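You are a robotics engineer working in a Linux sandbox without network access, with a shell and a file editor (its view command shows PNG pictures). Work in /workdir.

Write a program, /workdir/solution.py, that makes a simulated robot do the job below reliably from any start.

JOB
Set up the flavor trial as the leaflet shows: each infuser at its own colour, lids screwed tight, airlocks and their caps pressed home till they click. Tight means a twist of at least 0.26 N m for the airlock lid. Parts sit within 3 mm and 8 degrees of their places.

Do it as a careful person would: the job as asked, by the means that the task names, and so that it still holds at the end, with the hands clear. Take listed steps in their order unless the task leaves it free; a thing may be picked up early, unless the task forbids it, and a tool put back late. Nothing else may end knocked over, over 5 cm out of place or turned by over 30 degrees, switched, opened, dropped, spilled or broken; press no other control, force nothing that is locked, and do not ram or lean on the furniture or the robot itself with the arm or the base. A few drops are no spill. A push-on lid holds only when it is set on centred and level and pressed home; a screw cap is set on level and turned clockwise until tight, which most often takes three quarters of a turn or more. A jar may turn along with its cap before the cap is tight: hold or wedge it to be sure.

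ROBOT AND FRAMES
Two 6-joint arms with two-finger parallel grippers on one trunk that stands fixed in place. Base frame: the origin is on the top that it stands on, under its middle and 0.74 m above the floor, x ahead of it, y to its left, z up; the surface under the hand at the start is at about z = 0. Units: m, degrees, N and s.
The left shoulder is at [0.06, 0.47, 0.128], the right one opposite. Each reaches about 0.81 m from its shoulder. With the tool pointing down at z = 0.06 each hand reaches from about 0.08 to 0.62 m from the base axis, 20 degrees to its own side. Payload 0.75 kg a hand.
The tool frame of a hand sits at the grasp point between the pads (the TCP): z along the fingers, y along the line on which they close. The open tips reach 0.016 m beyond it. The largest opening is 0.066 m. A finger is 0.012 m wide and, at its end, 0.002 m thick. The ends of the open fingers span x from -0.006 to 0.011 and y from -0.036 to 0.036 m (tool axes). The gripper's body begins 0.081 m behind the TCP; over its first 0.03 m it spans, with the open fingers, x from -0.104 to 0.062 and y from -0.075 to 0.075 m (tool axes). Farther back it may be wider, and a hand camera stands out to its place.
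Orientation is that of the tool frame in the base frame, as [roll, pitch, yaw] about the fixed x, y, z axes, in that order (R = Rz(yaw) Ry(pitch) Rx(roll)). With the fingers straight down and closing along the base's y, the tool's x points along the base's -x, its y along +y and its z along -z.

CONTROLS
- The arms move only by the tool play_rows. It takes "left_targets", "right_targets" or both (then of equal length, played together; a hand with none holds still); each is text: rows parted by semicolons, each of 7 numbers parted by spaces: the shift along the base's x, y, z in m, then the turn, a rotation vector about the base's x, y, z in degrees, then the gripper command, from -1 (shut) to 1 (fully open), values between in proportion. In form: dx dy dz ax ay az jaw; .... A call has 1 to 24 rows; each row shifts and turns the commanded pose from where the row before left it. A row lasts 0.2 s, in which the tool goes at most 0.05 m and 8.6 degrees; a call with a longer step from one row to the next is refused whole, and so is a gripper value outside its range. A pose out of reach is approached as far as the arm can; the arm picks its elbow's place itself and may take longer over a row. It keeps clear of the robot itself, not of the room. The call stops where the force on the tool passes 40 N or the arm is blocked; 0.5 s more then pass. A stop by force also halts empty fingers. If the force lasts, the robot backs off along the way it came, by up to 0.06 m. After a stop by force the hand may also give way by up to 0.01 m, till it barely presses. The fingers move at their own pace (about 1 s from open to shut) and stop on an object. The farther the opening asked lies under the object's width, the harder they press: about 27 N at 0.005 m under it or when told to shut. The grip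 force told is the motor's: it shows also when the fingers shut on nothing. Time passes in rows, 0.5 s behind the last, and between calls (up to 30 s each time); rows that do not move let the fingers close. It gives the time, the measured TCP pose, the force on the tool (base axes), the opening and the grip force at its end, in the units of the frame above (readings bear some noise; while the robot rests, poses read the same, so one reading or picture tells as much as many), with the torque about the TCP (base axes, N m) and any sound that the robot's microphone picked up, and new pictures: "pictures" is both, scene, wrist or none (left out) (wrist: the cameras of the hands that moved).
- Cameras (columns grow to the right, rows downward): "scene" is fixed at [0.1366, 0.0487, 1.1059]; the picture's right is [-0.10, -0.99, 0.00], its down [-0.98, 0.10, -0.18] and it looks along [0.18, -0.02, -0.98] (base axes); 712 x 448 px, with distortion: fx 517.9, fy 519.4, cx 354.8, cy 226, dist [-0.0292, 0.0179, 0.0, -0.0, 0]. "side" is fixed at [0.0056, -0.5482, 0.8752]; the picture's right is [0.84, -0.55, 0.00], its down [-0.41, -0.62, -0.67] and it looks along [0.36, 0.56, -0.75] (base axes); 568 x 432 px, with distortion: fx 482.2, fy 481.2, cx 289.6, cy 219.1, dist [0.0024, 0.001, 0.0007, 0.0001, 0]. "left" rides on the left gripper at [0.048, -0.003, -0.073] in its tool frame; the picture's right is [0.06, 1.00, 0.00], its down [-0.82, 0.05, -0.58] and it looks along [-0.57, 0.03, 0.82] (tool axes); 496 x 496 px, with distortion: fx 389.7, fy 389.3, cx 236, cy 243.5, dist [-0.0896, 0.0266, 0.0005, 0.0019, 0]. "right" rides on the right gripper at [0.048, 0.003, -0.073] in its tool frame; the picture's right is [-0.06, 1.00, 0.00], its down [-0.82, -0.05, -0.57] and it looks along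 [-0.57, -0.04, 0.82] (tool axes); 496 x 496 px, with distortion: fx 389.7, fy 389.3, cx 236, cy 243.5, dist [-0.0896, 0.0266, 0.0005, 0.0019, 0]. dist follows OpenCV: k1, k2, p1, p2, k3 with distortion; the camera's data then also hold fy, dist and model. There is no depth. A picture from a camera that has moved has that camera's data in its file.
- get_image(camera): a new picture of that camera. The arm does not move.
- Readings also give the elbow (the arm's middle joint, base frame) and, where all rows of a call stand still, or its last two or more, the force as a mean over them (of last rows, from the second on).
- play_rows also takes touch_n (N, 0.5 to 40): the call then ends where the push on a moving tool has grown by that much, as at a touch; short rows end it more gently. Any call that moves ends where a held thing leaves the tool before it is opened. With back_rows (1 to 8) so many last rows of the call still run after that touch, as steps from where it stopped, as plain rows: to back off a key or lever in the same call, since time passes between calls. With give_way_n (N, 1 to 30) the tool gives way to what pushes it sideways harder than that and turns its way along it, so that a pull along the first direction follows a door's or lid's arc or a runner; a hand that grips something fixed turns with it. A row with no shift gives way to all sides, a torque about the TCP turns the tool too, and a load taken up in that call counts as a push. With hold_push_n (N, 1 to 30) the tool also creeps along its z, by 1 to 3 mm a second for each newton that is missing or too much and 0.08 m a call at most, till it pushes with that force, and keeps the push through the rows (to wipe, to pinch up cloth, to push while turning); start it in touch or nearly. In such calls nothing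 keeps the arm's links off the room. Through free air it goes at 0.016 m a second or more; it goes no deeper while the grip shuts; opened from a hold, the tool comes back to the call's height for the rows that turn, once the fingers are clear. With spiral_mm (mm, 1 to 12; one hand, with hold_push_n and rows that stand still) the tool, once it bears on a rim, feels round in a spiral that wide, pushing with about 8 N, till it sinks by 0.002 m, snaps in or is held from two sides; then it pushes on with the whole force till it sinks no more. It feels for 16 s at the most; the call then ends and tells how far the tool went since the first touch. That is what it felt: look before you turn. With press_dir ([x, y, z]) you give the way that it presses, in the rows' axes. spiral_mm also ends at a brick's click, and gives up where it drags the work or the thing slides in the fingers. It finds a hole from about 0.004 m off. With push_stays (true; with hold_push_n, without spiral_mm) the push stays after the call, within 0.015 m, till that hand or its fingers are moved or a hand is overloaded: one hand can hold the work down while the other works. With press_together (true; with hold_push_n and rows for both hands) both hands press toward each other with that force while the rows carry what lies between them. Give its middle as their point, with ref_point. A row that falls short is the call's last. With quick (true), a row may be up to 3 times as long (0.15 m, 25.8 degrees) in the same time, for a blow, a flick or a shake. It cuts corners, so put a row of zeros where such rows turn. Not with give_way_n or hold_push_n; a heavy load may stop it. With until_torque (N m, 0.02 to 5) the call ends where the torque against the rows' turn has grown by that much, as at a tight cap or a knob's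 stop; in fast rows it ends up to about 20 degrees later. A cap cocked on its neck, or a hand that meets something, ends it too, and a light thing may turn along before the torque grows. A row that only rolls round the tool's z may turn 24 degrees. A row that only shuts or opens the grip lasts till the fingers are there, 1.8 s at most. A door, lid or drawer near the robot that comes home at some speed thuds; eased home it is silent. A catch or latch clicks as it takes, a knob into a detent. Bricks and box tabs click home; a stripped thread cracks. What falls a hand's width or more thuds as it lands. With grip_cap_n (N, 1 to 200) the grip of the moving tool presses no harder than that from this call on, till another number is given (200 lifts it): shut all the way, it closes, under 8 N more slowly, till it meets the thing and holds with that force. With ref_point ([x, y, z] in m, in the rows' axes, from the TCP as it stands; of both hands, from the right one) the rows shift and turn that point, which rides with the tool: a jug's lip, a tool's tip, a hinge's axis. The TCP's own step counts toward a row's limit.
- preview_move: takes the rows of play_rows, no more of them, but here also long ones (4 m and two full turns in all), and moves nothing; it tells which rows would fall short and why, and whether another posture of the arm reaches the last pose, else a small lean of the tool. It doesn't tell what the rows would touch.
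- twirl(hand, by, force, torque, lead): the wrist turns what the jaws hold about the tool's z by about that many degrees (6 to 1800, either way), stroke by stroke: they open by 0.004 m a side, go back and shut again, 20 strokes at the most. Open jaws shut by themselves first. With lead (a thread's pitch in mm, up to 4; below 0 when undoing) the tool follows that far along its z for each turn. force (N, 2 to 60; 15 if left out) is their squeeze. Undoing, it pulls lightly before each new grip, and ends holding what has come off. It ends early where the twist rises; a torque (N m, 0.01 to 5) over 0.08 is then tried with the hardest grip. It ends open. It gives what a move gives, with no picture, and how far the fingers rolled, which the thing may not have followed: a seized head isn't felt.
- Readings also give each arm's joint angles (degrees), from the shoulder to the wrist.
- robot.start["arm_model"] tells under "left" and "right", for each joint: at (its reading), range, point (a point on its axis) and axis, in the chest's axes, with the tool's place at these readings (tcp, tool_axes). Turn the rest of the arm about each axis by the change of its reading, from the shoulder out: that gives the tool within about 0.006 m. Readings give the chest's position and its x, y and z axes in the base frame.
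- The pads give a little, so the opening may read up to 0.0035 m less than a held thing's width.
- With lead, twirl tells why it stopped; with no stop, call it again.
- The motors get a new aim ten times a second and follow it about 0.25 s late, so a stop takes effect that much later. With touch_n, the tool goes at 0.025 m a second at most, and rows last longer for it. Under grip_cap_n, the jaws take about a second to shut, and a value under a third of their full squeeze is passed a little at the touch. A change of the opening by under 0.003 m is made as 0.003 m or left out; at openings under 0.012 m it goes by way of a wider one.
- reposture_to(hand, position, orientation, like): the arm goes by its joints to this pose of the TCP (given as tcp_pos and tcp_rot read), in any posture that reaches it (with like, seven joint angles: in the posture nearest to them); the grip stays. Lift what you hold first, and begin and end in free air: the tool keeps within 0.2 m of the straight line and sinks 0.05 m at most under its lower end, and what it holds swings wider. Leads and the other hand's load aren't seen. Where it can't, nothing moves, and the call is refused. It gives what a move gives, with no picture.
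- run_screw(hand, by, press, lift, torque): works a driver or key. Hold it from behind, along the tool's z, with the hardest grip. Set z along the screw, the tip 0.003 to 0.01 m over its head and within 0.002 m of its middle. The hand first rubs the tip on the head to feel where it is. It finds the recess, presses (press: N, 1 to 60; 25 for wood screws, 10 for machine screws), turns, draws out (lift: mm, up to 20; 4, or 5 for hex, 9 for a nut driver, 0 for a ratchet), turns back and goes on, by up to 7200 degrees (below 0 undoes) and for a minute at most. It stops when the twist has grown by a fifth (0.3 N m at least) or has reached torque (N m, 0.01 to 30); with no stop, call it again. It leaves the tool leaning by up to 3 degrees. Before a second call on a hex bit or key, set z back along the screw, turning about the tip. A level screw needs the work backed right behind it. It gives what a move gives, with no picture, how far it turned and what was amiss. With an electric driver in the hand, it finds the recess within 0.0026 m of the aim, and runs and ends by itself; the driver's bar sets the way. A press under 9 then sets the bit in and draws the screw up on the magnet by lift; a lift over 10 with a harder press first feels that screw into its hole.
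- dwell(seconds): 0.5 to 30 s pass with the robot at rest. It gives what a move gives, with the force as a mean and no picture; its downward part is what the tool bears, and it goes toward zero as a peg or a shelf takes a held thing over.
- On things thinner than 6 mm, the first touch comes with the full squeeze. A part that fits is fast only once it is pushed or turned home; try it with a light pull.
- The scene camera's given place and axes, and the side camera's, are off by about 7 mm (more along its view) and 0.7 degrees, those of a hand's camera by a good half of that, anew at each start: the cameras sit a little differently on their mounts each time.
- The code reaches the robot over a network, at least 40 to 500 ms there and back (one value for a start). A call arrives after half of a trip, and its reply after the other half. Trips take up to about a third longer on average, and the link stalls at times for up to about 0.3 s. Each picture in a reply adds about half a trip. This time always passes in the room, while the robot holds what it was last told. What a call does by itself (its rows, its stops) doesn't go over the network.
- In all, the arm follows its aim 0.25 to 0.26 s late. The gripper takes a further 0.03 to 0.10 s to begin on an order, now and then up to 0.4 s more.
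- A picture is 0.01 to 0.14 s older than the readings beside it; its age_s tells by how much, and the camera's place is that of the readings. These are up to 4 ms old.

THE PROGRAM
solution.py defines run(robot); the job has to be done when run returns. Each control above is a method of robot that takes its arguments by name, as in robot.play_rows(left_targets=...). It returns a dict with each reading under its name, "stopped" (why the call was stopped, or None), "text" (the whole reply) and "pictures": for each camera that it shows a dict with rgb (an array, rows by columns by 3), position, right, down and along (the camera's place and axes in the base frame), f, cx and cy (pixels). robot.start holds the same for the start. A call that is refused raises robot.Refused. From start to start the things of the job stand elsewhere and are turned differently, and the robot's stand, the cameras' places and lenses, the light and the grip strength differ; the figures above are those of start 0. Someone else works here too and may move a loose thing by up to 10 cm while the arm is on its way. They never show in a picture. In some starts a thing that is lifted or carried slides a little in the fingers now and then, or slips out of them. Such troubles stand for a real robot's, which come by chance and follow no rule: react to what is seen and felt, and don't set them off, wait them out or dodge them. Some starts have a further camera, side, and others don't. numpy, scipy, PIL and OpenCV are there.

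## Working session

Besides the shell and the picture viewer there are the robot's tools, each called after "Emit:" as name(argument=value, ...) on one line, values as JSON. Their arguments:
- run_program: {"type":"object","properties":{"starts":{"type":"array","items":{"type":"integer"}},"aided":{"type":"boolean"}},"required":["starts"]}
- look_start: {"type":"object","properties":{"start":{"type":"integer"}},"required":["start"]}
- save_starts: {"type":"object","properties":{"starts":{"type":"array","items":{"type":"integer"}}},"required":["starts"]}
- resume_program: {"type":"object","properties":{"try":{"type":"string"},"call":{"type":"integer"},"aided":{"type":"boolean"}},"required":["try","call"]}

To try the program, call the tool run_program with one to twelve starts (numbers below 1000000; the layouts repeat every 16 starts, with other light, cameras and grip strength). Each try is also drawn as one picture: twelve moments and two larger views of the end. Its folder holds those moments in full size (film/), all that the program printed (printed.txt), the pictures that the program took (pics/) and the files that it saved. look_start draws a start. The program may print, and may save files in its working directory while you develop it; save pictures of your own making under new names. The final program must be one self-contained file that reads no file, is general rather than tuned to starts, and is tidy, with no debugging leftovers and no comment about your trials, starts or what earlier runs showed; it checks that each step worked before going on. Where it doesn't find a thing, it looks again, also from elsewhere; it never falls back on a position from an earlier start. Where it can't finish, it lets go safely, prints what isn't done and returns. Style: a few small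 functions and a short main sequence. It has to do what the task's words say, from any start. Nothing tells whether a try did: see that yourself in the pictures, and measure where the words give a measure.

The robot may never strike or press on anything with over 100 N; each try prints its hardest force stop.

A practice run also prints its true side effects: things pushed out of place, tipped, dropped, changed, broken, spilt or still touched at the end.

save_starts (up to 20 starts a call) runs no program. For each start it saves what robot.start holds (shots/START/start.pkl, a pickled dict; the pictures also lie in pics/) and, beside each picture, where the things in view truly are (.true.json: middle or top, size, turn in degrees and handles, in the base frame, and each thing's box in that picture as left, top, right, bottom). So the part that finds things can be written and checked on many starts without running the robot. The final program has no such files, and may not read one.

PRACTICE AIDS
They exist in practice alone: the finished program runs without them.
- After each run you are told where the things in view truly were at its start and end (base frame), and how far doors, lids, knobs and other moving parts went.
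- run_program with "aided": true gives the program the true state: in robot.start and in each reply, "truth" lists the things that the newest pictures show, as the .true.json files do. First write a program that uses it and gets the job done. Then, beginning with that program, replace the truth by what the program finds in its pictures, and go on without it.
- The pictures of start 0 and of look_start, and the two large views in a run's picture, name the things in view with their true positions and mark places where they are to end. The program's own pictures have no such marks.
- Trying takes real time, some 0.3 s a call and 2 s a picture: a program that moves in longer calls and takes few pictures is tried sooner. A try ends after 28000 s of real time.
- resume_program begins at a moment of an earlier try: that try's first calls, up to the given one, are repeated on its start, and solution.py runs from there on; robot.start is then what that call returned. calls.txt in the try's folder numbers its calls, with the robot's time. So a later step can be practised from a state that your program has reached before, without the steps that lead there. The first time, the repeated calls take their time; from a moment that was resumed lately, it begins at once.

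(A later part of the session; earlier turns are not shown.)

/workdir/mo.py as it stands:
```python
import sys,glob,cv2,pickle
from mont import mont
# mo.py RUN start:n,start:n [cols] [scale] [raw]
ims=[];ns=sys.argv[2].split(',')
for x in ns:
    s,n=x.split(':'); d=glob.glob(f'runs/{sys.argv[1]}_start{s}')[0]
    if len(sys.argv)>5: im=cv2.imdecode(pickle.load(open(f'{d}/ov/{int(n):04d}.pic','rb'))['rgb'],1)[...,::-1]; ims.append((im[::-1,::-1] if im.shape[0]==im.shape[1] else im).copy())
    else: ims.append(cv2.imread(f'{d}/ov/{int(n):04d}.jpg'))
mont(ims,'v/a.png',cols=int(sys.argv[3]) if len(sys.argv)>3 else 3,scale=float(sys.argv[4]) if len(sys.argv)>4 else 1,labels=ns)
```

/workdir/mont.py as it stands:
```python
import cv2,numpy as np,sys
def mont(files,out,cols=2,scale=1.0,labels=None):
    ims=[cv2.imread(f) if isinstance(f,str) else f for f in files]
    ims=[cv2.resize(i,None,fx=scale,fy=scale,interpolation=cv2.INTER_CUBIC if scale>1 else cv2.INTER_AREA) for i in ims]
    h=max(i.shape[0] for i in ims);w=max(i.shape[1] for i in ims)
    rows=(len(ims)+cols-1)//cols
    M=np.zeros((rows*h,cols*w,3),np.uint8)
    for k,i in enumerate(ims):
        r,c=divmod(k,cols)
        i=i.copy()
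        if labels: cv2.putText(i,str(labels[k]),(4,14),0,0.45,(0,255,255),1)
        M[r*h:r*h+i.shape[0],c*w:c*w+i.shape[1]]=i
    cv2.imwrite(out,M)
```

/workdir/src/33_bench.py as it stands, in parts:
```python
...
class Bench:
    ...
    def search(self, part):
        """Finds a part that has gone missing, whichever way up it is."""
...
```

```bash
cd /workdir && cat src/90_main.py; cat dev/log.py; cat dev/cfg.json; cat build.sh; cat dev/sub.py
```

```text
# ---------------------------------------------------------------- the job

def prepare(bench):
    """Learns where the things and the hands are."""
    bench.survey()
    calibrate(bench)
    bench.rack.pose = None
    bench.survey()


def locate(bench, part):
    """Has a closer look at a part where the fixed camera leaves a doubt."""
    if part.kind is THERMOMETER:
        bench.find_thermometer()
    elif part.pose is not None and (part.kind is BODY or part.likeness < 0.4):
        bench.inspect(part, part.pose)
    if part.pose is None:
        bench.search(part)


def clear_away(bench, part):
    """Moves a part aside if it would be hard to get at once the stacks have grown beside it."""
    if part.pose is None:
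        bench.search(part)
    later = plan(bench.foresee(part.kind), part, 1).cost
    if later > 12 and later > (move := plan(bench, part, None)).cost + 1:
        set_down(bench, pick_up(bench, move).arm)


def advance(bench, kind):
    """Does the next thing that is left to do for the parts of a kind."""
    parts = [part for part in bench.parts if part.kind is kind and not part.done]
    for part in parts:
        if part.slot is not None:
            return FASTENINGS[kind](bench, part)
        if part.pose is None:
            locate(bench, part)
    if parts:
        move = pick_up(bench, next_move(bench, kind))
        put_in(bench, move.arm, move.slot) if move.direct else set_down(bench, move.arm)


def free_hands(bench):
    """Puts down what the hands hold after a mishap, and draws them back."""
    for arm in bench.arms:
        part = arm.held
        if part and part.slot is None and holding(arm):
            put_in(bench, arm, WELL) if part.kind is THERMOMETER else set_down(bench, arm)
        elif part:
            if part.slot is None:
                part.pose = None
            let_go(arm)
        elif not arm.parked:
            arm.play([arm.q])
            arm.play(arm.line(arm.pose @ shift(z=-0.03)))


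def persist(step, bench, *details):
    """Does a step, again and again till it works. Gives up when too much has gone wrong."""
    for attempt in range(8):
        try:
            if attempt:
                free_hands(bench)
                bench.check_holder()
            return step(bench, *details)
        except (Mishap, bench.robot.Refused) as mishap:
            print("Trying again:", mishap)
    raise Mishap("too much went wrong")


def run(robot):
    bench = Bench(robot)
    try:
        persist(prepare, bench)
        for part in bench.parts[::-1]:
            persist(locate, bench, part)
        for part in bench.parts:
            if part.kind in (LID, BODY, BELL, CAP):
                persist(clear_away, bench, part)
        for kind in ORDER:
            while not all(part.done for part in bench.parts if part.kind is kind):
                persist(advance, bench, kind)
        print("The flavor trial is set up.")
    except Mishap:
        with suppress(Mishap, robot.Refused):
            free_hands(bench)
        print("Not done:", ", ".join(part.kind.name for part in bench.parts if not part.done))
    for arm in bench.arms:
        bench.park(arm)


# ======================= dev layer (never in the final program)
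import pickle as _pk, os as _os, time as _time, traceback as _tb, json as _json, sys as _sys
np.set_printoptions(suppress=True, precision=1, linewidth=220)
class _D: n = 0; truth = []; fits = []; ov = {}; robot = None; t = 0; bench = None; log = None
_CFG = _json.load(open('/workdir/dev/cfg.json'))
def say(*a):
    if _D.log is None: _D.log = open('dev.txt', 'w')
    print('[%d]' % _D.n, *a, file=_D.log, flush=True)
class Recorder:
    def __init__(s, robot): s._r = robot; s.start = robot.start; s.Refused = robot.Refused
    def __getattr__(s, name):
        f = getattr(s._r, name)
        def g(**kw):
            o = f(**kw); _D.n += 1; _D.t = o.get('t', _D.t)
            if o.get('truth'): _D.truth = o['truth']
            for p in (o.get('pictures') or {}).values(): p['n'] = _D.n
            h = [l for l in o['text'].splitlines() if l.startswith('heard')]
            if h: say('   HEARD', h)
            u = [l for l in o['text'].splitlines() if not re.match(r'(t|.*joints allow.*|left_.*|right_.*|chest.*|heard.*|stopped.*|truth.*):', l)]
            if u and name == 'play_rows' and not o.get('stopped') and u != getattr(_D, 'u', None): say('   TEXT', str(u)[:250]); _D.u = u
            if o.get('stopped'): say('   STOPPED', o['stopped'][:150])
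            if _D.bench is not None and name != 'get_image':
                nm = 'left' if 'left_targets' in kw or kw.get('hand') == 'left' else 'right'; P = np.array(o[nm + '_tcp_pos']); fr = _sys._getframe(1); ch = []
                while fr and len(ch) < 4: ch.append(fr.f_code.co_name); fr = fr.f_back; ch = [c for c in ch if c not in ('play', '_play2', 'go', 'g')]
                T = sorted((t for t in _D.truth if norm(np.array(t['centre'][:2]) - P[:2]) < .05), key=lambda t: -t['centre'][2])[:3]
                if not hasattr(_D, 'cl'): _D.cl = open('calls.log', 'w')
                print(_D.n, nm[0], '<'.join(ch[:2]), (P * 1000).round(1), 'F', np.array(o[nm + '_ft_force']), 'w %.1f' % (o[nm + '_grip_width'] * 1000), *['%s%s/%s/%.0f' % (t['name'].split()[-1][:3], [round(v * 1000) for v in t['centre']], t['tilt'], t['yaw']) for t in T], file=_D.cl, flush=True)
            return o
        return g
def _true(name, at):
    T = [t for t in _D.truth if name.split()[-1] in t['name'] and ('holder' in name) == ('holder' in t['name'])]
    return min(T, key=lambda t: norm(np.array(t['centre']) - at), default=None)
_fit = fit
def fit(view, edges_for, pose, sigma, pivot=np.zeros(3), draws=4000):
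    f = _fit(view, edges_for, pose, sigma, pivot, draws); kind = getattr(edges_for, '__self__', None); n = view.picture.get('n', 0); who = _sys._getframe(1).f_code.co_name
    if who in ('refit', 'see_in_stack', '<genexpr>'): who = _sys._getframe(2).f_code.co_name
    if n not in _D.ov: _D.ov = {n: view.rgb[..., ::-1].copy()}; _os.makedirs('ov', exist_ok=True); _pk.dump(dict(view.picture, rgb=cv2.imencode('.png', view.rgb)[1]), open('ov/%04d.pic' % n, 'wb'))
    uv, _, seen = view.lay(edges_for((inv(f.pose) @ view.pose)[:3, 3]), f.pose); im = _D.ov[n]
    for p, s in zip(uv, seen):
        if abs(p).max() < 5000: cv2.circle(im, (int(round(p[0])), int(round(p[1]))), 1, ((0, 255, 0) if f.match > getattr(kind, 'least', .3) else (0, 0, 255)) if s else (128, 128, 128), -1)
    cv2.imwrite('ov/%04d.jpg' % n, im[::-1, ::-1] if im.shape[0] == im.shape[1] else im)
    txt = ''; t = None
    if kind is not None:
        c = apply(f.pose, [0, 0, kind.height / 2]); t = _true(kind.name, c)
        txt = 'moved %s' % ((c - apply(pose, [0, 0, kind.height / 2])) * 1000) + (' tilt %.1f' % (np.arccos(min(f.pose[2, 2], 1)) / DEG))
        if t and norm(c - t['centre']) < .05: txt += ' | err %s tilt %s' % ((c - t['centre']) * 1000, t['tilt'])
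    _D.fits.append(dict(n=n, who=who, kind=getattr(kind, 'name', None), cam=view.pose, open=cv2.imencode('.png', view.open)[1], prior=pose, sigma=sigma, pivot=pivot, pose=f.pose, match=f.match, truth=t))
    if who != '<genexpr>' or f.match > .45 or kind is THERMOMETER: say('  fit', who, getattr(kind, 'name', 'fingers').split()[-1], '%.2f/%.2f' % (f.match, f.seen), txt)
    return f
def _wrap(name, before=None, after=None):
    f = globals()[name]
    def g(*a, **k):
        if before: say(name, before(*a, **k))
        r = f(*a, **k)
        if after: say(name, '->', after(r, *a, **k))
        return r
    globals()[name] = g
    for k in FASTENINGS:
        if FASTENINGS[k] is f: FASTENINGS[k] = g
def _mv(m):
    if m.arm is None: return 'none'
    g = untwisted(inv(m.part.pose) @ m.take)
    return '%s %s slot %s tilt %.0f head %.0f open %.0f cost %.1f turn %s at %s' % (m.part.kind.name, m.arm.name, m.slot, np.arctan2(g[0, 2], -g[2, 2]) / DEG, bearing(-m.take[:3, 0]) / DEG, m.opening * 1000, m.cost, m.direct, m.part.middle()[:3, 3] * 1000)
def _T(at):
    L = _true('lid', at); J = _true('jar', at - [0, 0, .05]); H = _true('holder', at)
    if not (L and J and H): return ''
    return '| lid %s/%s rel %.0f jar %.0f holder %s %.0f' % ([round(v * 1000) for v in L['centre']], L['tilt'], (L['yaw'] - J['yaw']) % 360, J['yaw'], [round(v * 1000) for v in H['centre'][:2]], H['yaw'])
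def _st(a): r = a.reply; return 'F %s Mz %.2f w %.1f g %.0f' % (np.array(r[a.name + '_ft_force']), r[a.name + '_moment'][2], a.width * 1000, r[a.name + '_gripper_force'])
_wrap('pick_up', lambda b, m: _mv(m), lambda r, b, m: _mv(r) + ' ' + _st(r.arm) + ' grasp off %s' % ((inv(r.arm.grasp) @ shift(z=r.part.kind.hold))[:3, 3] * 1000))
_wrap('reach_in', None, lambda r, a, p: '%s %s' % ((inv(p) @ a.pose)[:3, 3] * 1000, _st(a)))
_wrap('lower', None, lambda r, a, s, k: '%s %s' % (r, ' '.join(_D.trace[-12:])))
_wrap('twist', None, lambda r, a, c, an, l=np.zeros(3): '%.2f lean %.1f q6 %.0f off %s z %.1f %s %s' % (r, norm(l) / DEG, a.sign * a.q[5] / DEG, (a.pose - c)[:2, 3] * 1000, a.pose[2, 3] * 1000, _st(a), _T(c[:3, 3])))
for _n in ('screw_down', 'press_home'): _wrap(_n, lambda b, p: '%s slot %s' % (p.kind.name, p.slot))
_wrap('spot', None, lambda r, v, t, *a: '%s %.2f %s%s' % (t.kind.name, r[0], r[1][:2, 3] * 1000, ' fallen' if a and a[0] else ''))
_wrap('set_down', lambda b, a: a.held.kind.name)
_play = Arm.play; _D.trace = []
def _play2(s, path, **kw):
    r = _play(s, path, **kw); who = _sys._getframe(1).f_code.co_name; who2 = _sys._getframe(2).f_code.co_name if who == 'go' else who
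    e = (s.pose - s.forward(path[-1]))[:3, 3] * 1000
    if r == 'fell short': say('   FELL SHORT', who2, e)
    if who2 == 'line_up': _D.trace = []
    if who2 == 'settle' and _sys._getframe(4).f_code.co_name == 'lower': _D.trace.append('s(%.1f,%.1f,%.1f)' % tuple(e))
    if who2 == 'lower':
        _D.trace.append('%.0f(%.1f,%.1f,%.1f|%.0f)' % (_sys._getframe(2).f_locals['height'] * 1000, *e, s.reply[s.name + '_ft_force'][2]))
    if who2 == 'press_home': L = _sys._getframe(2 if who == 'go' else 1).f_locals; say('   press', L.get('force'), (s.pose - L['pose'] @ L['grasp'])[:3, 3] * 1000, _st(s))
    return r
Arm.play = _play2
def _dump(bench):
    rs = bench.robot; bench.robot = None
    for a in bench.arms: a.robot = None
    keep = [a.reply for a in bench.arms]
    for a in bench.arms: a.reply = {k: v for k, v in a.reply.items() if k != 'pictures'}
    st = dict(arms=[dict(vars(a)) for a in bench.arms], bench={k: v for k, v in vars(bench).items() if k not in ('arms', 'parts', 'holder', 'rack', 'thermometer', 'misses')},
              things=[{k: v for k, v in vars(t).items() if k != 'kind'} for t in [bench.holder, bench.rack, *bench.parts]])
    st['bench']['clutter'] = bench.clutter.astype(np.float16)
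    st['bench']['bare'] = (dict(bench.bare.picture, rgb=cv2.imencode('.png', bench.bare.rgb)[1]), bench.bare.pose, cv2.imencode('.png', bench.bare.open)[1])
    _os.makedirs('st', exist_ok=True); _pk.dump(st, open('st/%d.pkl' % _D.n, 'wb'))
    bench.robot = rs
    for a, r in zip(bench.arms, keep): a.robot = rs; a.reply = r
def _step(f):
    def g(bench, *a):
        if f.__name__ == 'advance':
            _dump(bench); say('=== advance', a[0].name, 't %.0f' % _D.t)
            if a[0].name == _CFG.get('stop_at'): raise KeyboardInterrupt
        elif f.__name__ in ('locate', 'clear_away') and getattr(_D, 'resumed', 0) and _sys._getframe(1).f_code.co_name == 'persist': return
        elif f.__name__ == 'free_hands': say('=== recover')
        try: f(bench, *a)
        except (Mishap, bench.robot.Refused) as m:
            if _sys._getframe(1).f_code.co_name == 'persist':
                say('!!! MISHAP', m); _D.mishaps = getattr(_D, 'mishaps', 0) + 1
                if _D.mishaps >= _CFG.get('mishaps', 3): raise KeyboardInterrupt
            raise
    return g
_prepare = prepare
def prepare(bench):
    _D.bench = bench
    if bench.robot.start.get('t', 0) < 1 : return _prepare(bench)
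    _D.resumed = 1
    run_dir, _D.n = _CFG['resume']; st = _pk.load(open('/workdir/runs/%s/st/%d.pkl' % (run_dir, _D.n), 'rb'))
    for a, d in zip(bench.arms, st['arms']): vars(a).update(d, robot=bench.robot)
    vars(bench).update(st['bench'], robot=bench.robot); bench.clutter = bench.clutter.astype(np.float32)
    p, c, o = bench.bare; bench.bare = View(dict(p, rgb=cv2.imdecode(p['rgb'], 1)), c); bench.bare.open = cv2.imdecode(o, 0)
    for t, d in zip([bench.holder, bench.rack, *bench.parts], st['things']): vars(t).update(d)
advance, locate, clear_away, free_hands, prepare = map(_step, (advance, locate, clear_away, free_hands, prepare))
_init = Arm.__init__
def _init2(s, robot, name):
    if robot.start.get('t', 0) >= 1 or 'arm_model' not in robot.start:
        class R: start = _pk.load(open('/workdir/shots/0/start.pkl', 'rb'))
        _init(s, R, name); s.robot = robot
    else: _init(s, robot, name)
Arm.__init__ = _init2
_run = run
def run(robot):
    t0 = _time.time()
    try: _run(Recorder(robot))
    except KeyboardInterrupt: pass
    except Exception: say(_tb.format_exc()); print(_tb.format_exc()[-900:])
    finally:
        _pk.dump(_D.fits, open('fits.pkl', 'wb')); say('END t %.0f real %.0f cpu %.0f mem %.0f' % (_D.t, _time.time() - t0, _time.process_time(), __import__('resource').getrusage(0).ru_maxrss / 1e3))
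{"mishaps":10}
#!/bin/bash
# usage: build.sh [dev files...]  -> solution.py
cd /workdir; cat src/*.py "$@" > solution.py; python3 -m py_compile solution.py && wc -l solution.py
def sub(p,*pairs):
    p='/workdir/'+p; s=open(p).read()
    for a,b in zip(pairs[::2],pairs[1::2]):
        assert s.count(a)==1,(p,a,s.count(a)); s=s.replace(a,b)
    open(p,'w').write(s)
def between(p,a,b,new):
    p='/workdir/'+p; s=open(p).read(); i=s.index(a); j=s.index(b,i+1) if b else len(s); open(p,'w').write(s[:i]+new+s[j:])
```

```bash
cd /workdir && ls runs | tail -12; grep -n "MISHAP\|END\|FELL" runs/047_start8[12]/dev.txt | cut -c1-170; cat dl.sh cl.sh; cat dev/t55.py
```

```text
046_start78
046_start79
047_start81
047_start82
047_start84
047_start85
047_start86
047_start90
047_start91
047_start92
047_start93
047_start94
runs/047_start81/dev.txt:360:[752] !!! MISHAP the right hand has met something
runs/047_start81/dev.txt:378:[783] !!! MISHAP the airlock body is not where it was
runs/047_start81/dev.txt:397:[802] !!! MISHAP the airlock body is not where it was
runs/047_start81/dev.txt:417:[820] !!! MISHAP the airlock body is not where it was
runs/047_start81/dev.txt:446:[841] !!! MISHAP the airlock body is not where it was
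runs/047_start81/dev.txt:477:[864] !!! MISHAP the airlock body is not where it was
runs/047_start81/dev.txt:493:[886] !!! MISHAP the right hand has met something
runs/047_start81/dev.txt:495:[892]    FELL SHORT park [-85.8 236.3 -21.8]
runs/047_start81/dev.txt:622:[1133] !!! MISHAP the airlock cap is not where it was
runs/047_start81/dev.txt:635:[1146] !!! MISHAP the airlock cap is not where it was
runs/047_start81/dev.txt:652:[1162] !!! MISHAP the airlock cap is not where it was
runs/047_start81/dev.txt:653:[1162] END t 1851 real 1972 cpu 171 mem 448
runs/047_start82/dev.txt:123:[211] !!! MISHAP the infuser is not where it was
runs/047_start82/dev.txt:189:[356] !!! MISHAP the lid did not stay in its place
runs/047_start82/dev.txt:210:[381] !!! MISHAP the infuser is not seen in its place
runs/047_start82/dev.txt:228:[409] !!! MISHAP the infuser is not seen in its place
runs/047_start82/dev.txt:246:[434] !!! MISHAP the infuser is not seen in its place
runs/047_start82/dev.txt:264:[460] !!! MISHAP the infuser is not seen in its place
runs/047_start82/dev.txt:282:[485] !!! MISHAP the infuser is not seen in its place
runs/047_start82/dev.txt:300:[510] !!! MISHAP the infuser is not seen in its place
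runs/047_start82/dev.txt:318:[540] !!! MISHAP the infuser is not seen in its place
runs/047_start82/dev.txt:322:[552] END t 929 real 871 cpu 116 mem 433
#!/bin/bash
awk -v a=$3 -v b=$4 '{n=substr($1,2)+0} n>=a && n<=b' runs/$1_start$2/dev.txt | cut -c1-${5:-200}
#!/bin/bash
# cl.sh RUN START from to
awk -v a=$3 -v b=$4 '$1>=a && $1<=b' runs/$1_start$2/calls.log | cut -c1-${5:-175}
import glob,re,sys,numpy as np
np.set_printoptions(suppress=True,precision=1,linewidth=200)
A={}
for d in sorted(glob.glob('runs/%s_*'%sys.argv[1])):
    L=[(l.split()[2],np.array(re.search(r'\[(.*?)\]',l)[1].split(),float),float(re.search(r' w ([\d.]+)',l)[1])) for l in open(d+'/calls.log')]
    for a,b,c in zip(L,L[1:],L[2:]):
        if b[0].startswith('let_go<') and c[0].startswith('grip<let_go'):
            k=b[0][7:]+' '+min(((52,'jar'),(44,'inf'),(55,'lid'),(34.5,'body'),(19.5,'bell'),(40.7,'cap'),(13,'th')),key=lambda x:abs(x[0]-a[2]))[1]
            A.setdefault(k,[]).append([b[1][2]-a[1][2],np.hypot(*(b[1]-a[1])[:2]),c[1][2]-b[1][2],np.hypot(*(c[1]-b[1])[:2])])
for k,O in sorted(A.items()): O=np.array(O); print('%-18s'%k,len(O),'ease dz',np.percentile(O[:,0],[0,50,90,100]),'dxy',np.percentile(O[:,1],[50,90,100]),'open dz',np.percentile(O[:,2],[0,50,100]),'dxy',np.percentile(O[:,3],[50,90,100]))
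```

```bash
cd /workdir && for s in 84 85 86 90 91 92 93 94; do echo == $s; grep "MISHAP\|END\|FELL" runs/047_start$s/dev.txt | cut -c1-140; done; ls runs/047_start84; ls runs/047_start84/film
```

```text
== 84
[107] !!! MISHAP the jar is not where it was
[1091] END t 1604 real 1777 cpu 110 mem 438
== 85
[260] !!! MISHAP the lid is not where it was
[945] END t 1759 real 1877 cpu 103 mem 426
== 86
[961] END t 1500 real 1624 cpu 83 mem 445
== 90
[1017] END t 1763 real 1930 cpu 110 mem 426
== 91
[1042] END t 1974 real 2123 cpu 99 mem 438
== 92
[549] !!! MISHAP a part slipped out of the right hand
[700] !!! MISHAP the airlock bell is not where it was
[979] END t 1472 real 1606 cpu 97 mem 442
== 93
[923] END t 1386 real 1502 cpu 83 mem 445
== 94
[81] !!! MISHAP the jar is not where it was
[1092] END t 1609 real 1746 cpu 113 mem 436
calls.log
calls.txt
dev.txt
film
film.png
fits.pkl
ov
pics
printed.txt
solution.py
st
00_0s.png
01_55s.png
02_94s.png
03_172s.png
04_259s.png
05_366s.png
06_563s.png
07_734s.png
08_902s.png
09_1115s.png
10_1308s.png
11_1604s.png
```

View /workdir/runs/047_start84/film.png

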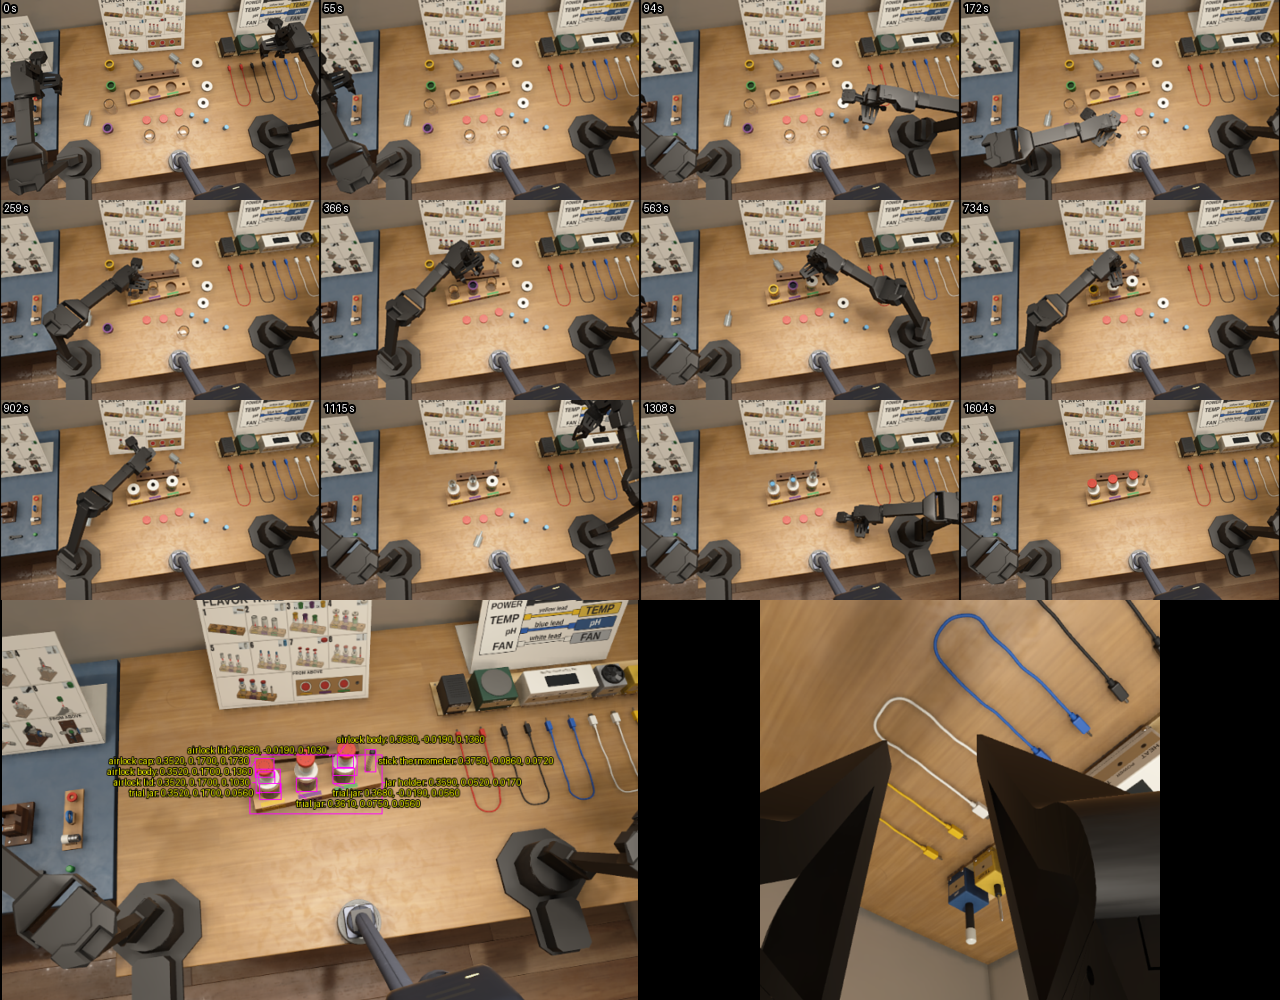

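```bash
cd /workdir && cat runs/047_start84/printed.txt | cut -c1-300 | head -60; grep "twist" runs/047_start84/dev.txt | cut -c1-190 | sed -n 1,22p
```

```text
Trying again: the jar is not where it was
The flavor trial is set up.
[326] twist -> 0.18 lean 0.0 q6 -94 off [-0.6  0.1] z 117.4 F [5.7 6.2 9.6] Mz 0.18 w 54.8 g 18 | lid [370, -17, 109]/1 rel 26 jar 170 holder [360, 53] -85
[327] twist -> 0.15 lean 0.0 q6 -33 off [0.2 0.2] z 116.8 F [-3.1 -7.6  1.3] Mz 0.15 w 54.8 g 19 | lid [370, -17, 108]/1 rel 327 jar 169 holder [360, 53] -85
[328] twist -> 0.13 lean 0.0 q6 28 off [ 0.2 -0.5] z 115.8 F [ 0.7 -1.6  4.1] Mz 0.13 w 54.8 g 18 | lid [370, -18, 107]/0 rel 266 jar 169 holder [360, 53] -85
[329] twist -> 0.20 lean 0.0 q6 89 off [ 0.3 -0.9] z 115.1 F [ 0.1 -1.9  5. ] Mz 0.20 w 54.8 g 18 | lid [370, -17, 106]/0 rel 206 jar 168 holder [360, 53] -85
[330] twist -> 0.17 lean 0.0 q6 150 off [-0. -1.] z 114.5 F [-3.  -5.5  3.4] Mz 0.17 w 54.8 g 18 | lid [370, -17, 106]/0 rel 145 jar 168 holder [360, 53] -85
[347] twist -> 0.18 lean 0.0 q6 -94 off [-0.8  0.3] z 114.8 F [-2.3 -4.6  1.6] Mz 0.18 w 54.8 g 17 | lid [370, -18, 105]/0 rel 87 jar 167 holder [360, 53] -85
[348] twist -> 0.16 lean 0.0 q6 -33 off [0.8 0.4] z 114.1 F [5.6 7.2 8.3] Mz 0.16 w 54.8 g 18 | lid [370, -19, 104]/0 rel 27 jar 167 holder [360, 53] -85
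[349] twist -> 0.15 lean 0.0 q6 28 off [ 1.3 -1.2] z 113.8 F [-5.2 -9.2  0.9] Mz 0.15 w 54.8 g 17 | lid [368, -20, 104]/1 rel 325 jar 167 holder [360, 53] -85
[350] twist -> 0.18 lean 0.0 q6 89 off [ 0.9 -1.5] z 113.0 F [ 8.3 11.   9.4] Mz 0.18 w 54.8 g 17 | lid [368, -18, 103]/1 rel 265 jar 166 holder [360, 53] -85
[351] twist -> 0.27 lean 0.0 q6 150 off [-0.1 -2.1] z 112.8 F [6.  6.6 8.9] Mz 0.27 w 54.4 g 18 | lid [369, -18, 103]/0 rel 261 jar 109 holder [360, 53] -85
[368] twist -> 0.22 lean 4.5 q6 -150 off [-0.2 -6.7] z 111.7 F [ 9.1 11.2  5.9] Mz 0.22 w 55.2 g 29 | lid [370, -23, 104]/3 rel 261 jar 103 holder [360, 53] -85
[369] twist -> 0.41 lean 5.2 q6 -143 off [-0.5 -7.4] z 111.8 F [6.6 9.7 4.5] Mz 0.40 w 55.2 g 29 | lid [370, -24, 104]/4 rel 259 jar 98 holder [360, 53] -85
[370] twist -> 0.63 lean 6.0 q6 -137 off [-0.1 -7.8] z 111.7 F [10.2 13.5  4.2] Mz 0.62 w 55.2 g 29 | lid [371, -24, 104]/4 rel 257 jar 94 holder [360, 53] -85
[371] twist -> 0.16 lean 0.0 q6 -127 off [-2.2  0.8] z 110.9 F [ -8.3 -13.7  -0.8] Mz 0.16 w 55.2 g 29 | lid [369, -17, 104]/2 rel 257 jar 86 holder [359, 52] -85
[444] twist -> 0.17 lean 0.0 q6 -94 off [-0.2 -0.6] z 115.2 F [-5.   5.4  3.2] Mz 0.17 w 54.4 g 19 | lid [369, -19, 103]/0 rel 287 jar 56 holder [359, 52] -85
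[445] twist -> 0.15 lean 0.0 q6 -33 off [ 0.1 -0.3] z 114.1 F [-3.6  4.8  5.3] Mz 0.15 w 54.4 g 18 | lid [369, -19, 103]/0 rel 287 jar 56 holder [359, 52] -85
[446] twist -> 0.19 lean 0.0 q6 28 off [ 0.4 -0.3] z 113.3 F [-1.4  0.3  5.7] Mz 0.19 w 54.4 g 18 | lid [369, -19, 103]/0 rel 288 jar 55 holder [359, 52] -85
[447] twist -> 0.12 lean 0.0 q6 89 off [ 0.3 -0.6] z 112.6 F [-1.7  1.9  4.9] Mz 0.12 w 54.4 g 19 | lid [369, -19, 103]/0 rel 289 jar 54 holder [359, 52] -85
[448] twist -> 0.13 lean 0.0 q6 149 off [ 0.  -0.7] z 111.9 F [ 5.8 -7.1 12.1] Mz 0.13 w 54.4 g 19 | lid [369, -19, 103]/0 rel 289 jar 54 holder [359, 52] -85
[465] twist -> 0.13 lean 0.0 q6 -95 off [-0.2 -1.3] z 112.3 F [-2.   2.2  7.1] Mz 0.13 w 55.2 g 19 | lid [369, -19, 103]/0 rel 290 jar 53 holder [359, 52] -85
[466] twist -> 0.18 lean 0.0 q6 -33 off [-0.4 -0.9] z 111.4 F [ 0.4 -1.3 10. ] Mz 0.18 w 55.2 g 18 | lid [369, -19, 103]/0 rel 291 jar 52 holder [359, 52] -85
[467] twist -> 0.15 lean 0.0 q6 28 off [-0.1 -0.5] z 110.6 F [ 1.1 -2.4  9.7] Mz 0.15 w 55.2 g 19 | lid [369, -19, 103]/0 rel 292 jar 51 holder [359, 52] -85
```

```bash
cd /workdir && cat dev/lib.py | head -70; cat > dev/t59.py <<'E'
import glob,re,sys,numpy as np
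np.set_printoptions(suppress=True,precision=2,linewidth=200)
A={}
for d in sorted(glob.glob('runs/04[4-7]_*')):
    for l in open(d+'/dev.txt'):
        m=re.search(r'fit check_seat (\w+) ([\d.-]+)/([\d.]+) moved \[(.*?)\] tilt ([\d.]+)',l)
        if m: A.setdefault(m[1],[]).append([float(m[2]),float(m[5]),*np.array(m[4].split(),float)])
for k,O in A.items():
    O=np.array(O); print(k,len(O),'match',np.percentile(O[:,0],[0,2,10,50]),'tilt',np.percentile(O[:,1],[50,90,98,100]),'dxy',np.percentile(np.hypot(O[:,2],O[:,3]),[50,90,100]),'dz',np.percentile(O[:,4],[0,10,50,90,100]))
E
python3 dev/t59.py
```

```text
import glob,pickle,json,sys
exec(''.join(open(f).read() for f in sorted(glob.glob('/workdir/src/*.py'))))
np.set_printoptions(suppress=True, precision=1, linewidth=220)
def load_fits(run):
    d=sorted(glob.glob(f'/workdir/runs/{run}*'))[0]; F=pickle.load(open(d+'/fits.pkl','rb'))
    for f in F: f['dir']=d
    return F
def view_of(f):
    p=pickle.load(open('%s/ov/%04d.pic'%(f['dir'],f['n']),'rb')); p['rgb']=cv2.imdecode(p['rgb'],1)
    v=View(p,f['cam']); v.open=cv2.imdecode(f['open'],0); return v
def draw(v,edges_for,pose,col=(0,255,0),im=None):
    im=v.rgb[...,::-1].copy() if im is None else im
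    uv,_,seen=v.lay(edges_for((inv(pose)@v.pose)[:3,3]),pose)
    for p,s in zip(uv,seen):
        if abs(p).max()<5000: cv2.circle(im,(int(round(p[0])),int(round(p[1]))),1,col if s else (128,128,128),-1)
    return im
class _R: pass
def bench_at(run, call):
    d=sorted(glob.glob(f'/workdir/runs/{run}*'))[0]; st=pickle.load(open(f'{d}/st/{call}.pkl','rb'))
    r=_R(); r.start=pickle.load(open('/workdir/shots/0/start.pkl','rb')); b=Bench(r)
    for a,x in zip(b.arms,st['arms']): vars(a).update(x,robot=r)
    vars(b).update(st['bench'],robot=r); b.clutter=b.clutter.astype(np.float32)
    for t,x in zip([b.holder,b.rack,*b.parts],st['things']): vars(t).update(x)
    return b
def pic_of(run,n):
    d=sorted(glob.glob(f'/workdir/runs/{run}*'))[0]; p=pickle.load(open('%s/ov/%04d.pic'%(d,n),'rb')); p['rgb']=cv2.imdecode(p['rgb'],1); return p
def load_drops(run='039'):
    D=[]
    for f in sorted(glob.glob(f'/workdir/runs/{run}_start*/drops.pkl')):
        for d in pickle.load(open(f,'rb')): d['s']=int(f.split('start')[1].split('/')[0]); D.append(d)
    return D
def kept(p):
    v=View(dict(p,rgb=cv2.imdecode(p['rgb'],1)),p['cam']); v.open=cv2.imdecode(p['open'],0); return v
KINDS={k.name:k for k in (HOLDER,RACK,*ORDER)}
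sys.path.insert(0,'/workdir')
from mont import mont
def crop(im,c,r): c=np.array(c).astype(int)+400; return cv2.copyMakeBorder(im,400,400,400,400,0)[c[1]-r:c[1]+r,c[0]-r:c[0]+r].copy()Traceback (most recent call last):
  File "/workdir/dev/t59.py", line 5, in <module>
    for l in open(d+'/dev.txt'):
             ~~~~^^^^^^^^^^^^^^
FileNotFoundError: [Errno 2] No such file or directory: 'runs/044_start48/dev.txt'
```

```bash
cd /workdir && ./dl.sh 047 82 335 385 190 | cut -c1-190; ./cl.sh 047 82 346 358
```

```text
[342] lower -> None s(1.8,1.4,5.0) s(0.1,-0.5,-2.2) s(-0.2,-1.2,-6.0) s(-0.6,0.0,-3.4) 108(-1.7,0.1,-0.9|1) 104(-1.4,0.6,0.7|4) 101(-0.7,0.4,2.0|8) 97(-0.1,0.7,5.4|11)
[343]   fit see_held lid 0.61/0.88 moved [-0.2 -0.2  0.2] tilt 0.3 | err [ 2.2 -0.8  1. ] tilt 0
[347]   fit come_off_lid lid 0.21/0.97 moved [-1.7 -5.8 -3.1] tilt 6.4 | err [2.6 0.4 4.6] tilt 21
[349]   fit check_seat lid 0.45/1.00 moved [-4.5 -5.6  1.3] tilt 4.2 | err [ 1.9 -0.9 -1.8] tilt 21
[349] === advance lid t 546
[349] screw_down lid slot 1
[356]   fit check_seat lid 0.32/1.00 moved [-3.5 -2.9  1. ] tilt 2.1 | err [ 3.8  1.5 -2. ] tilt 21
[356] !!! MISHAP the lid did not stay in its place
[356] === recover
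[362]   fit check_holder holder 0.54/0.37 moved [ 0.6  1.  -0.4] tilt 0.0 | err [ 2.7  1.3 -0.4] tilt 0
[362]   fit check_holder holder 0.54/0.37 moved [ 0.7  1.2 -0.4] tilt 0.0 | err [ 2.8  1.5 -0.4] tilt 0
[362] spot -> holder 0.33 [332.  -8.]
[362]   fit check_holder holder 0.42/1.00 moved [ 1.1 -0.9 -0.6] tilt 0.0 | err [ 3.1  1.1 -0.6] tilt 0
[362] === advance lid t 572
[363] spot -> lid 0.00 [ -32. -194.]
[363] spot -> lid 0.00 [ -50.8 -194.3] fallen
[363] spot -> lid 0.03 [ 448. -514.]
[363] spot -> lid 0.32 [690.5 248.5] fallen
[366]   fit inspect lid 0.53/1.00 moved [ 0.1 -1.7  0.3] tilt 75.2
[366] pick_up lid right slot 1 tilt 12 head 50 open 66 cost 2.1 turn True at [ 360. -230.   11.]
[371]   fit examine lid 0.71/1.00 moved [-2.3 -1.6  1. ] tilt 0.0 | err [ 2.7 -0.6  1. ] tilt 0
[376]   fit examine lid 0.67/1.00 moved [-0.1 -0.  -0.3] tilt 0.1 | err [ 2.5 -0.6  0.7] tilt 0
[376]   fit examine lid 0.43/1.00 moved [ 0.   0.  -4.9] tilt 179.9 | err [ 2.6 -0.6 -4.2] tilt 0
[377] reach_in -> [1.3 0.3 0.2] F [0.6 0.9 4. ] Mz -0.05 w 66.0 g 0
[378] pick_up -> lid right slot 1 tilt 12 head 50 open 66 cost 0.5 turn True at [ 357.5 -231.6   11.7] F [1.  0.2 5.8] Mz 0.01 w 55.4 g 18 grasp off [1.5 0.  7.3]
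[381]   fit see_held lid 0.58/0.88 moved [0.1 0.1 0.2] tilt 0.2 | err [ 2.5 -0.7  0.5] tilt 1
[381]   fit see_place holder 0.74/0.15 moved [-0.  -0.7 -0.1] tilt 0.0 | err [ 2.1 -0.4 -0.1] tilt 0
[381]   fit see_place infuser 0.16/0.79 moved [-0.6  5.   0.5] tilt 3.1 | err [1.7 4.7 0.4] tilt 0
[381] !!! MISHAP the infuser is not seen in its place
[381] === recover
[381] set_down lid
[384]   fit see_held lid 0.67/0.87 moved [-0.  -0.1  0. ] tilt 0.3 | err [ 2.8 -0.   1.1] tilt 1
346 r come_off_lid<let_go [330.7  14.5 121.9] F [5.5 7.  1.6] w 66.0 lid[329, 9, 109]/21/-84 inf[334, 13, 83]/0/-121 jar[334, 13, 56]/0/142
348 r let_go<put_in [321.8   6.9 172.9] F [ 0.2  0.1 -5.6] w 66.0 lid[329, 9, 109]/21/-84 inf[334, 13, 83]/0/-121 jar[334, 13, 56]/0/142
350 r park<travel [ 386.5 -545.6  346. ] F [ 8.8 -0.8  7.4] w 66.0
351 r park<travel [ 245.  -647.1  337. ] F [ 5.8 -3.4  6. ] w 66.0
352 r anchor<park [ 243.6 -646.5  335.6] F [ 5.2 -4.   6.4] w 66.0
353 l travel<stand_over [401.   95.8 203.1] F [-11.   10.7  -4.9] w 63.8
354 l travel<stand_over [332.4  11.8 166. ] F [-10.   15.5  -5.2] w 63.8 lid[329, 9, 109]/21/-84 inf[334, 13, 83]/0/-121 jar[334, 13, 56]/0/142
355 l travel<stand_over [337.1  17.4 156.9] F [ 11.2 -17.6   2.6] w 63.8 lid[329, 9, 109]/21/-84 inf[334, 13, 83]/0/-121 jar[334, 13, 56]/0/142
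357 l free_hands<persist [340.4  19.7 159.6] F [-9.  14.6 -5. ] w 63.8 lid[329, 9, 109]/21/-84 inf[334, 13, 83]/0/-121 jar[334, 13, 56]/0/142
358 l free_hands<persist [343.1  23.8 189.9] F [-10.4  15.   -6.4] w 63.8 lid[329, 9, 109]/21/-84 inf[334, 13, 83]/0/-121 jar[334, 13, 56]/0/142
```

```bash
cd /workdir && sed -i "s#glob.glob('runs/04\[4-7\]_\*')#glob.glob('runs/04[5-9]_*')#" dev/t59.py && python3 dev/t59.py; python3 mo.py 047 82:349,82:356,82:366,81:1133 4 0.65
```

```text
Traceback (most recent call last):
  File "/workdir/dev/t59.py", line 5, in <module>
    for l in open(d+'/dev.txt'):
             ~~~~^^^^^^^^^^^^^^
FileNotFoundError: [Errno 2] No such file or directory: 'runs/045_start48/dev.txt'
```

```bash
cd /workdir && ls runs/045_start48 | head; sed -i "s#glob.glob('runs/04\[5-9\]_\*')#glob.glob('runs/04[5-9]_*/dev.txt')#; s#open(d+'/dev.txt')#open(d)#" dev/t59.py && python3 dev/t59.py
```

```text
calls.txt
film
film.png
pics
printed.txt
solution.py
x5.pkl
jar 60 match [0.45 0.46 0.49 0.56] tilt [0.4  0.91 1.2  1.3 ] dxy [0.82 1.53 2.4 ] dz [-3.3  -2.3  -0.9  -0.09  0.5 ]
infuser 60 match [0.54 0.58 0.65 0.72] tilt [0.4  0.71 0.98 1.1 ] dxy [0.71 1.08 2.06] dz [-2.  -0.8 -0.1  0.8  1.7]
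lid 231 match [0.22 0.6  0.63 0.73] tilt [0.4  0.8  1.14 4.5 ] dxy [1.52 2.59 8.7 ] dz [-4.2 -2.1  1.7  4.3  5.7]
body 164 match [0.26 0.32 0.38 0.51] tilt [0.7  1.37 1.87 3.8 ] dxy [ 0.77  2.69 10.23] dz [-0.7  0.2  0.8  2.1  4. ]
bell 44 match [0.56 0.57 0.58 0.67] tilt [0.7  0.97 1.2  1.2 ] dxy [1.69 2.83 3.3 ] dz [-0.7  -0.17  0.4   0.8   1.3 ]
cap 77 match [0.58 0.59 0.63 0.68] tilt [0.6  1.1  1.85 2.3 ] dxy [1.06 2.87 6.56] dz [-1.8  -0.84  0.1   1.3   1.8 ]
thermometer 12 match [0.51 0.51 0.52 0.57] tilt [0.65 0.8  1.27 1.4 ] dxy [0.74 1.16 2.  ] dz [-0.3  -0.1   0.7   1.46  1.5 ]
```

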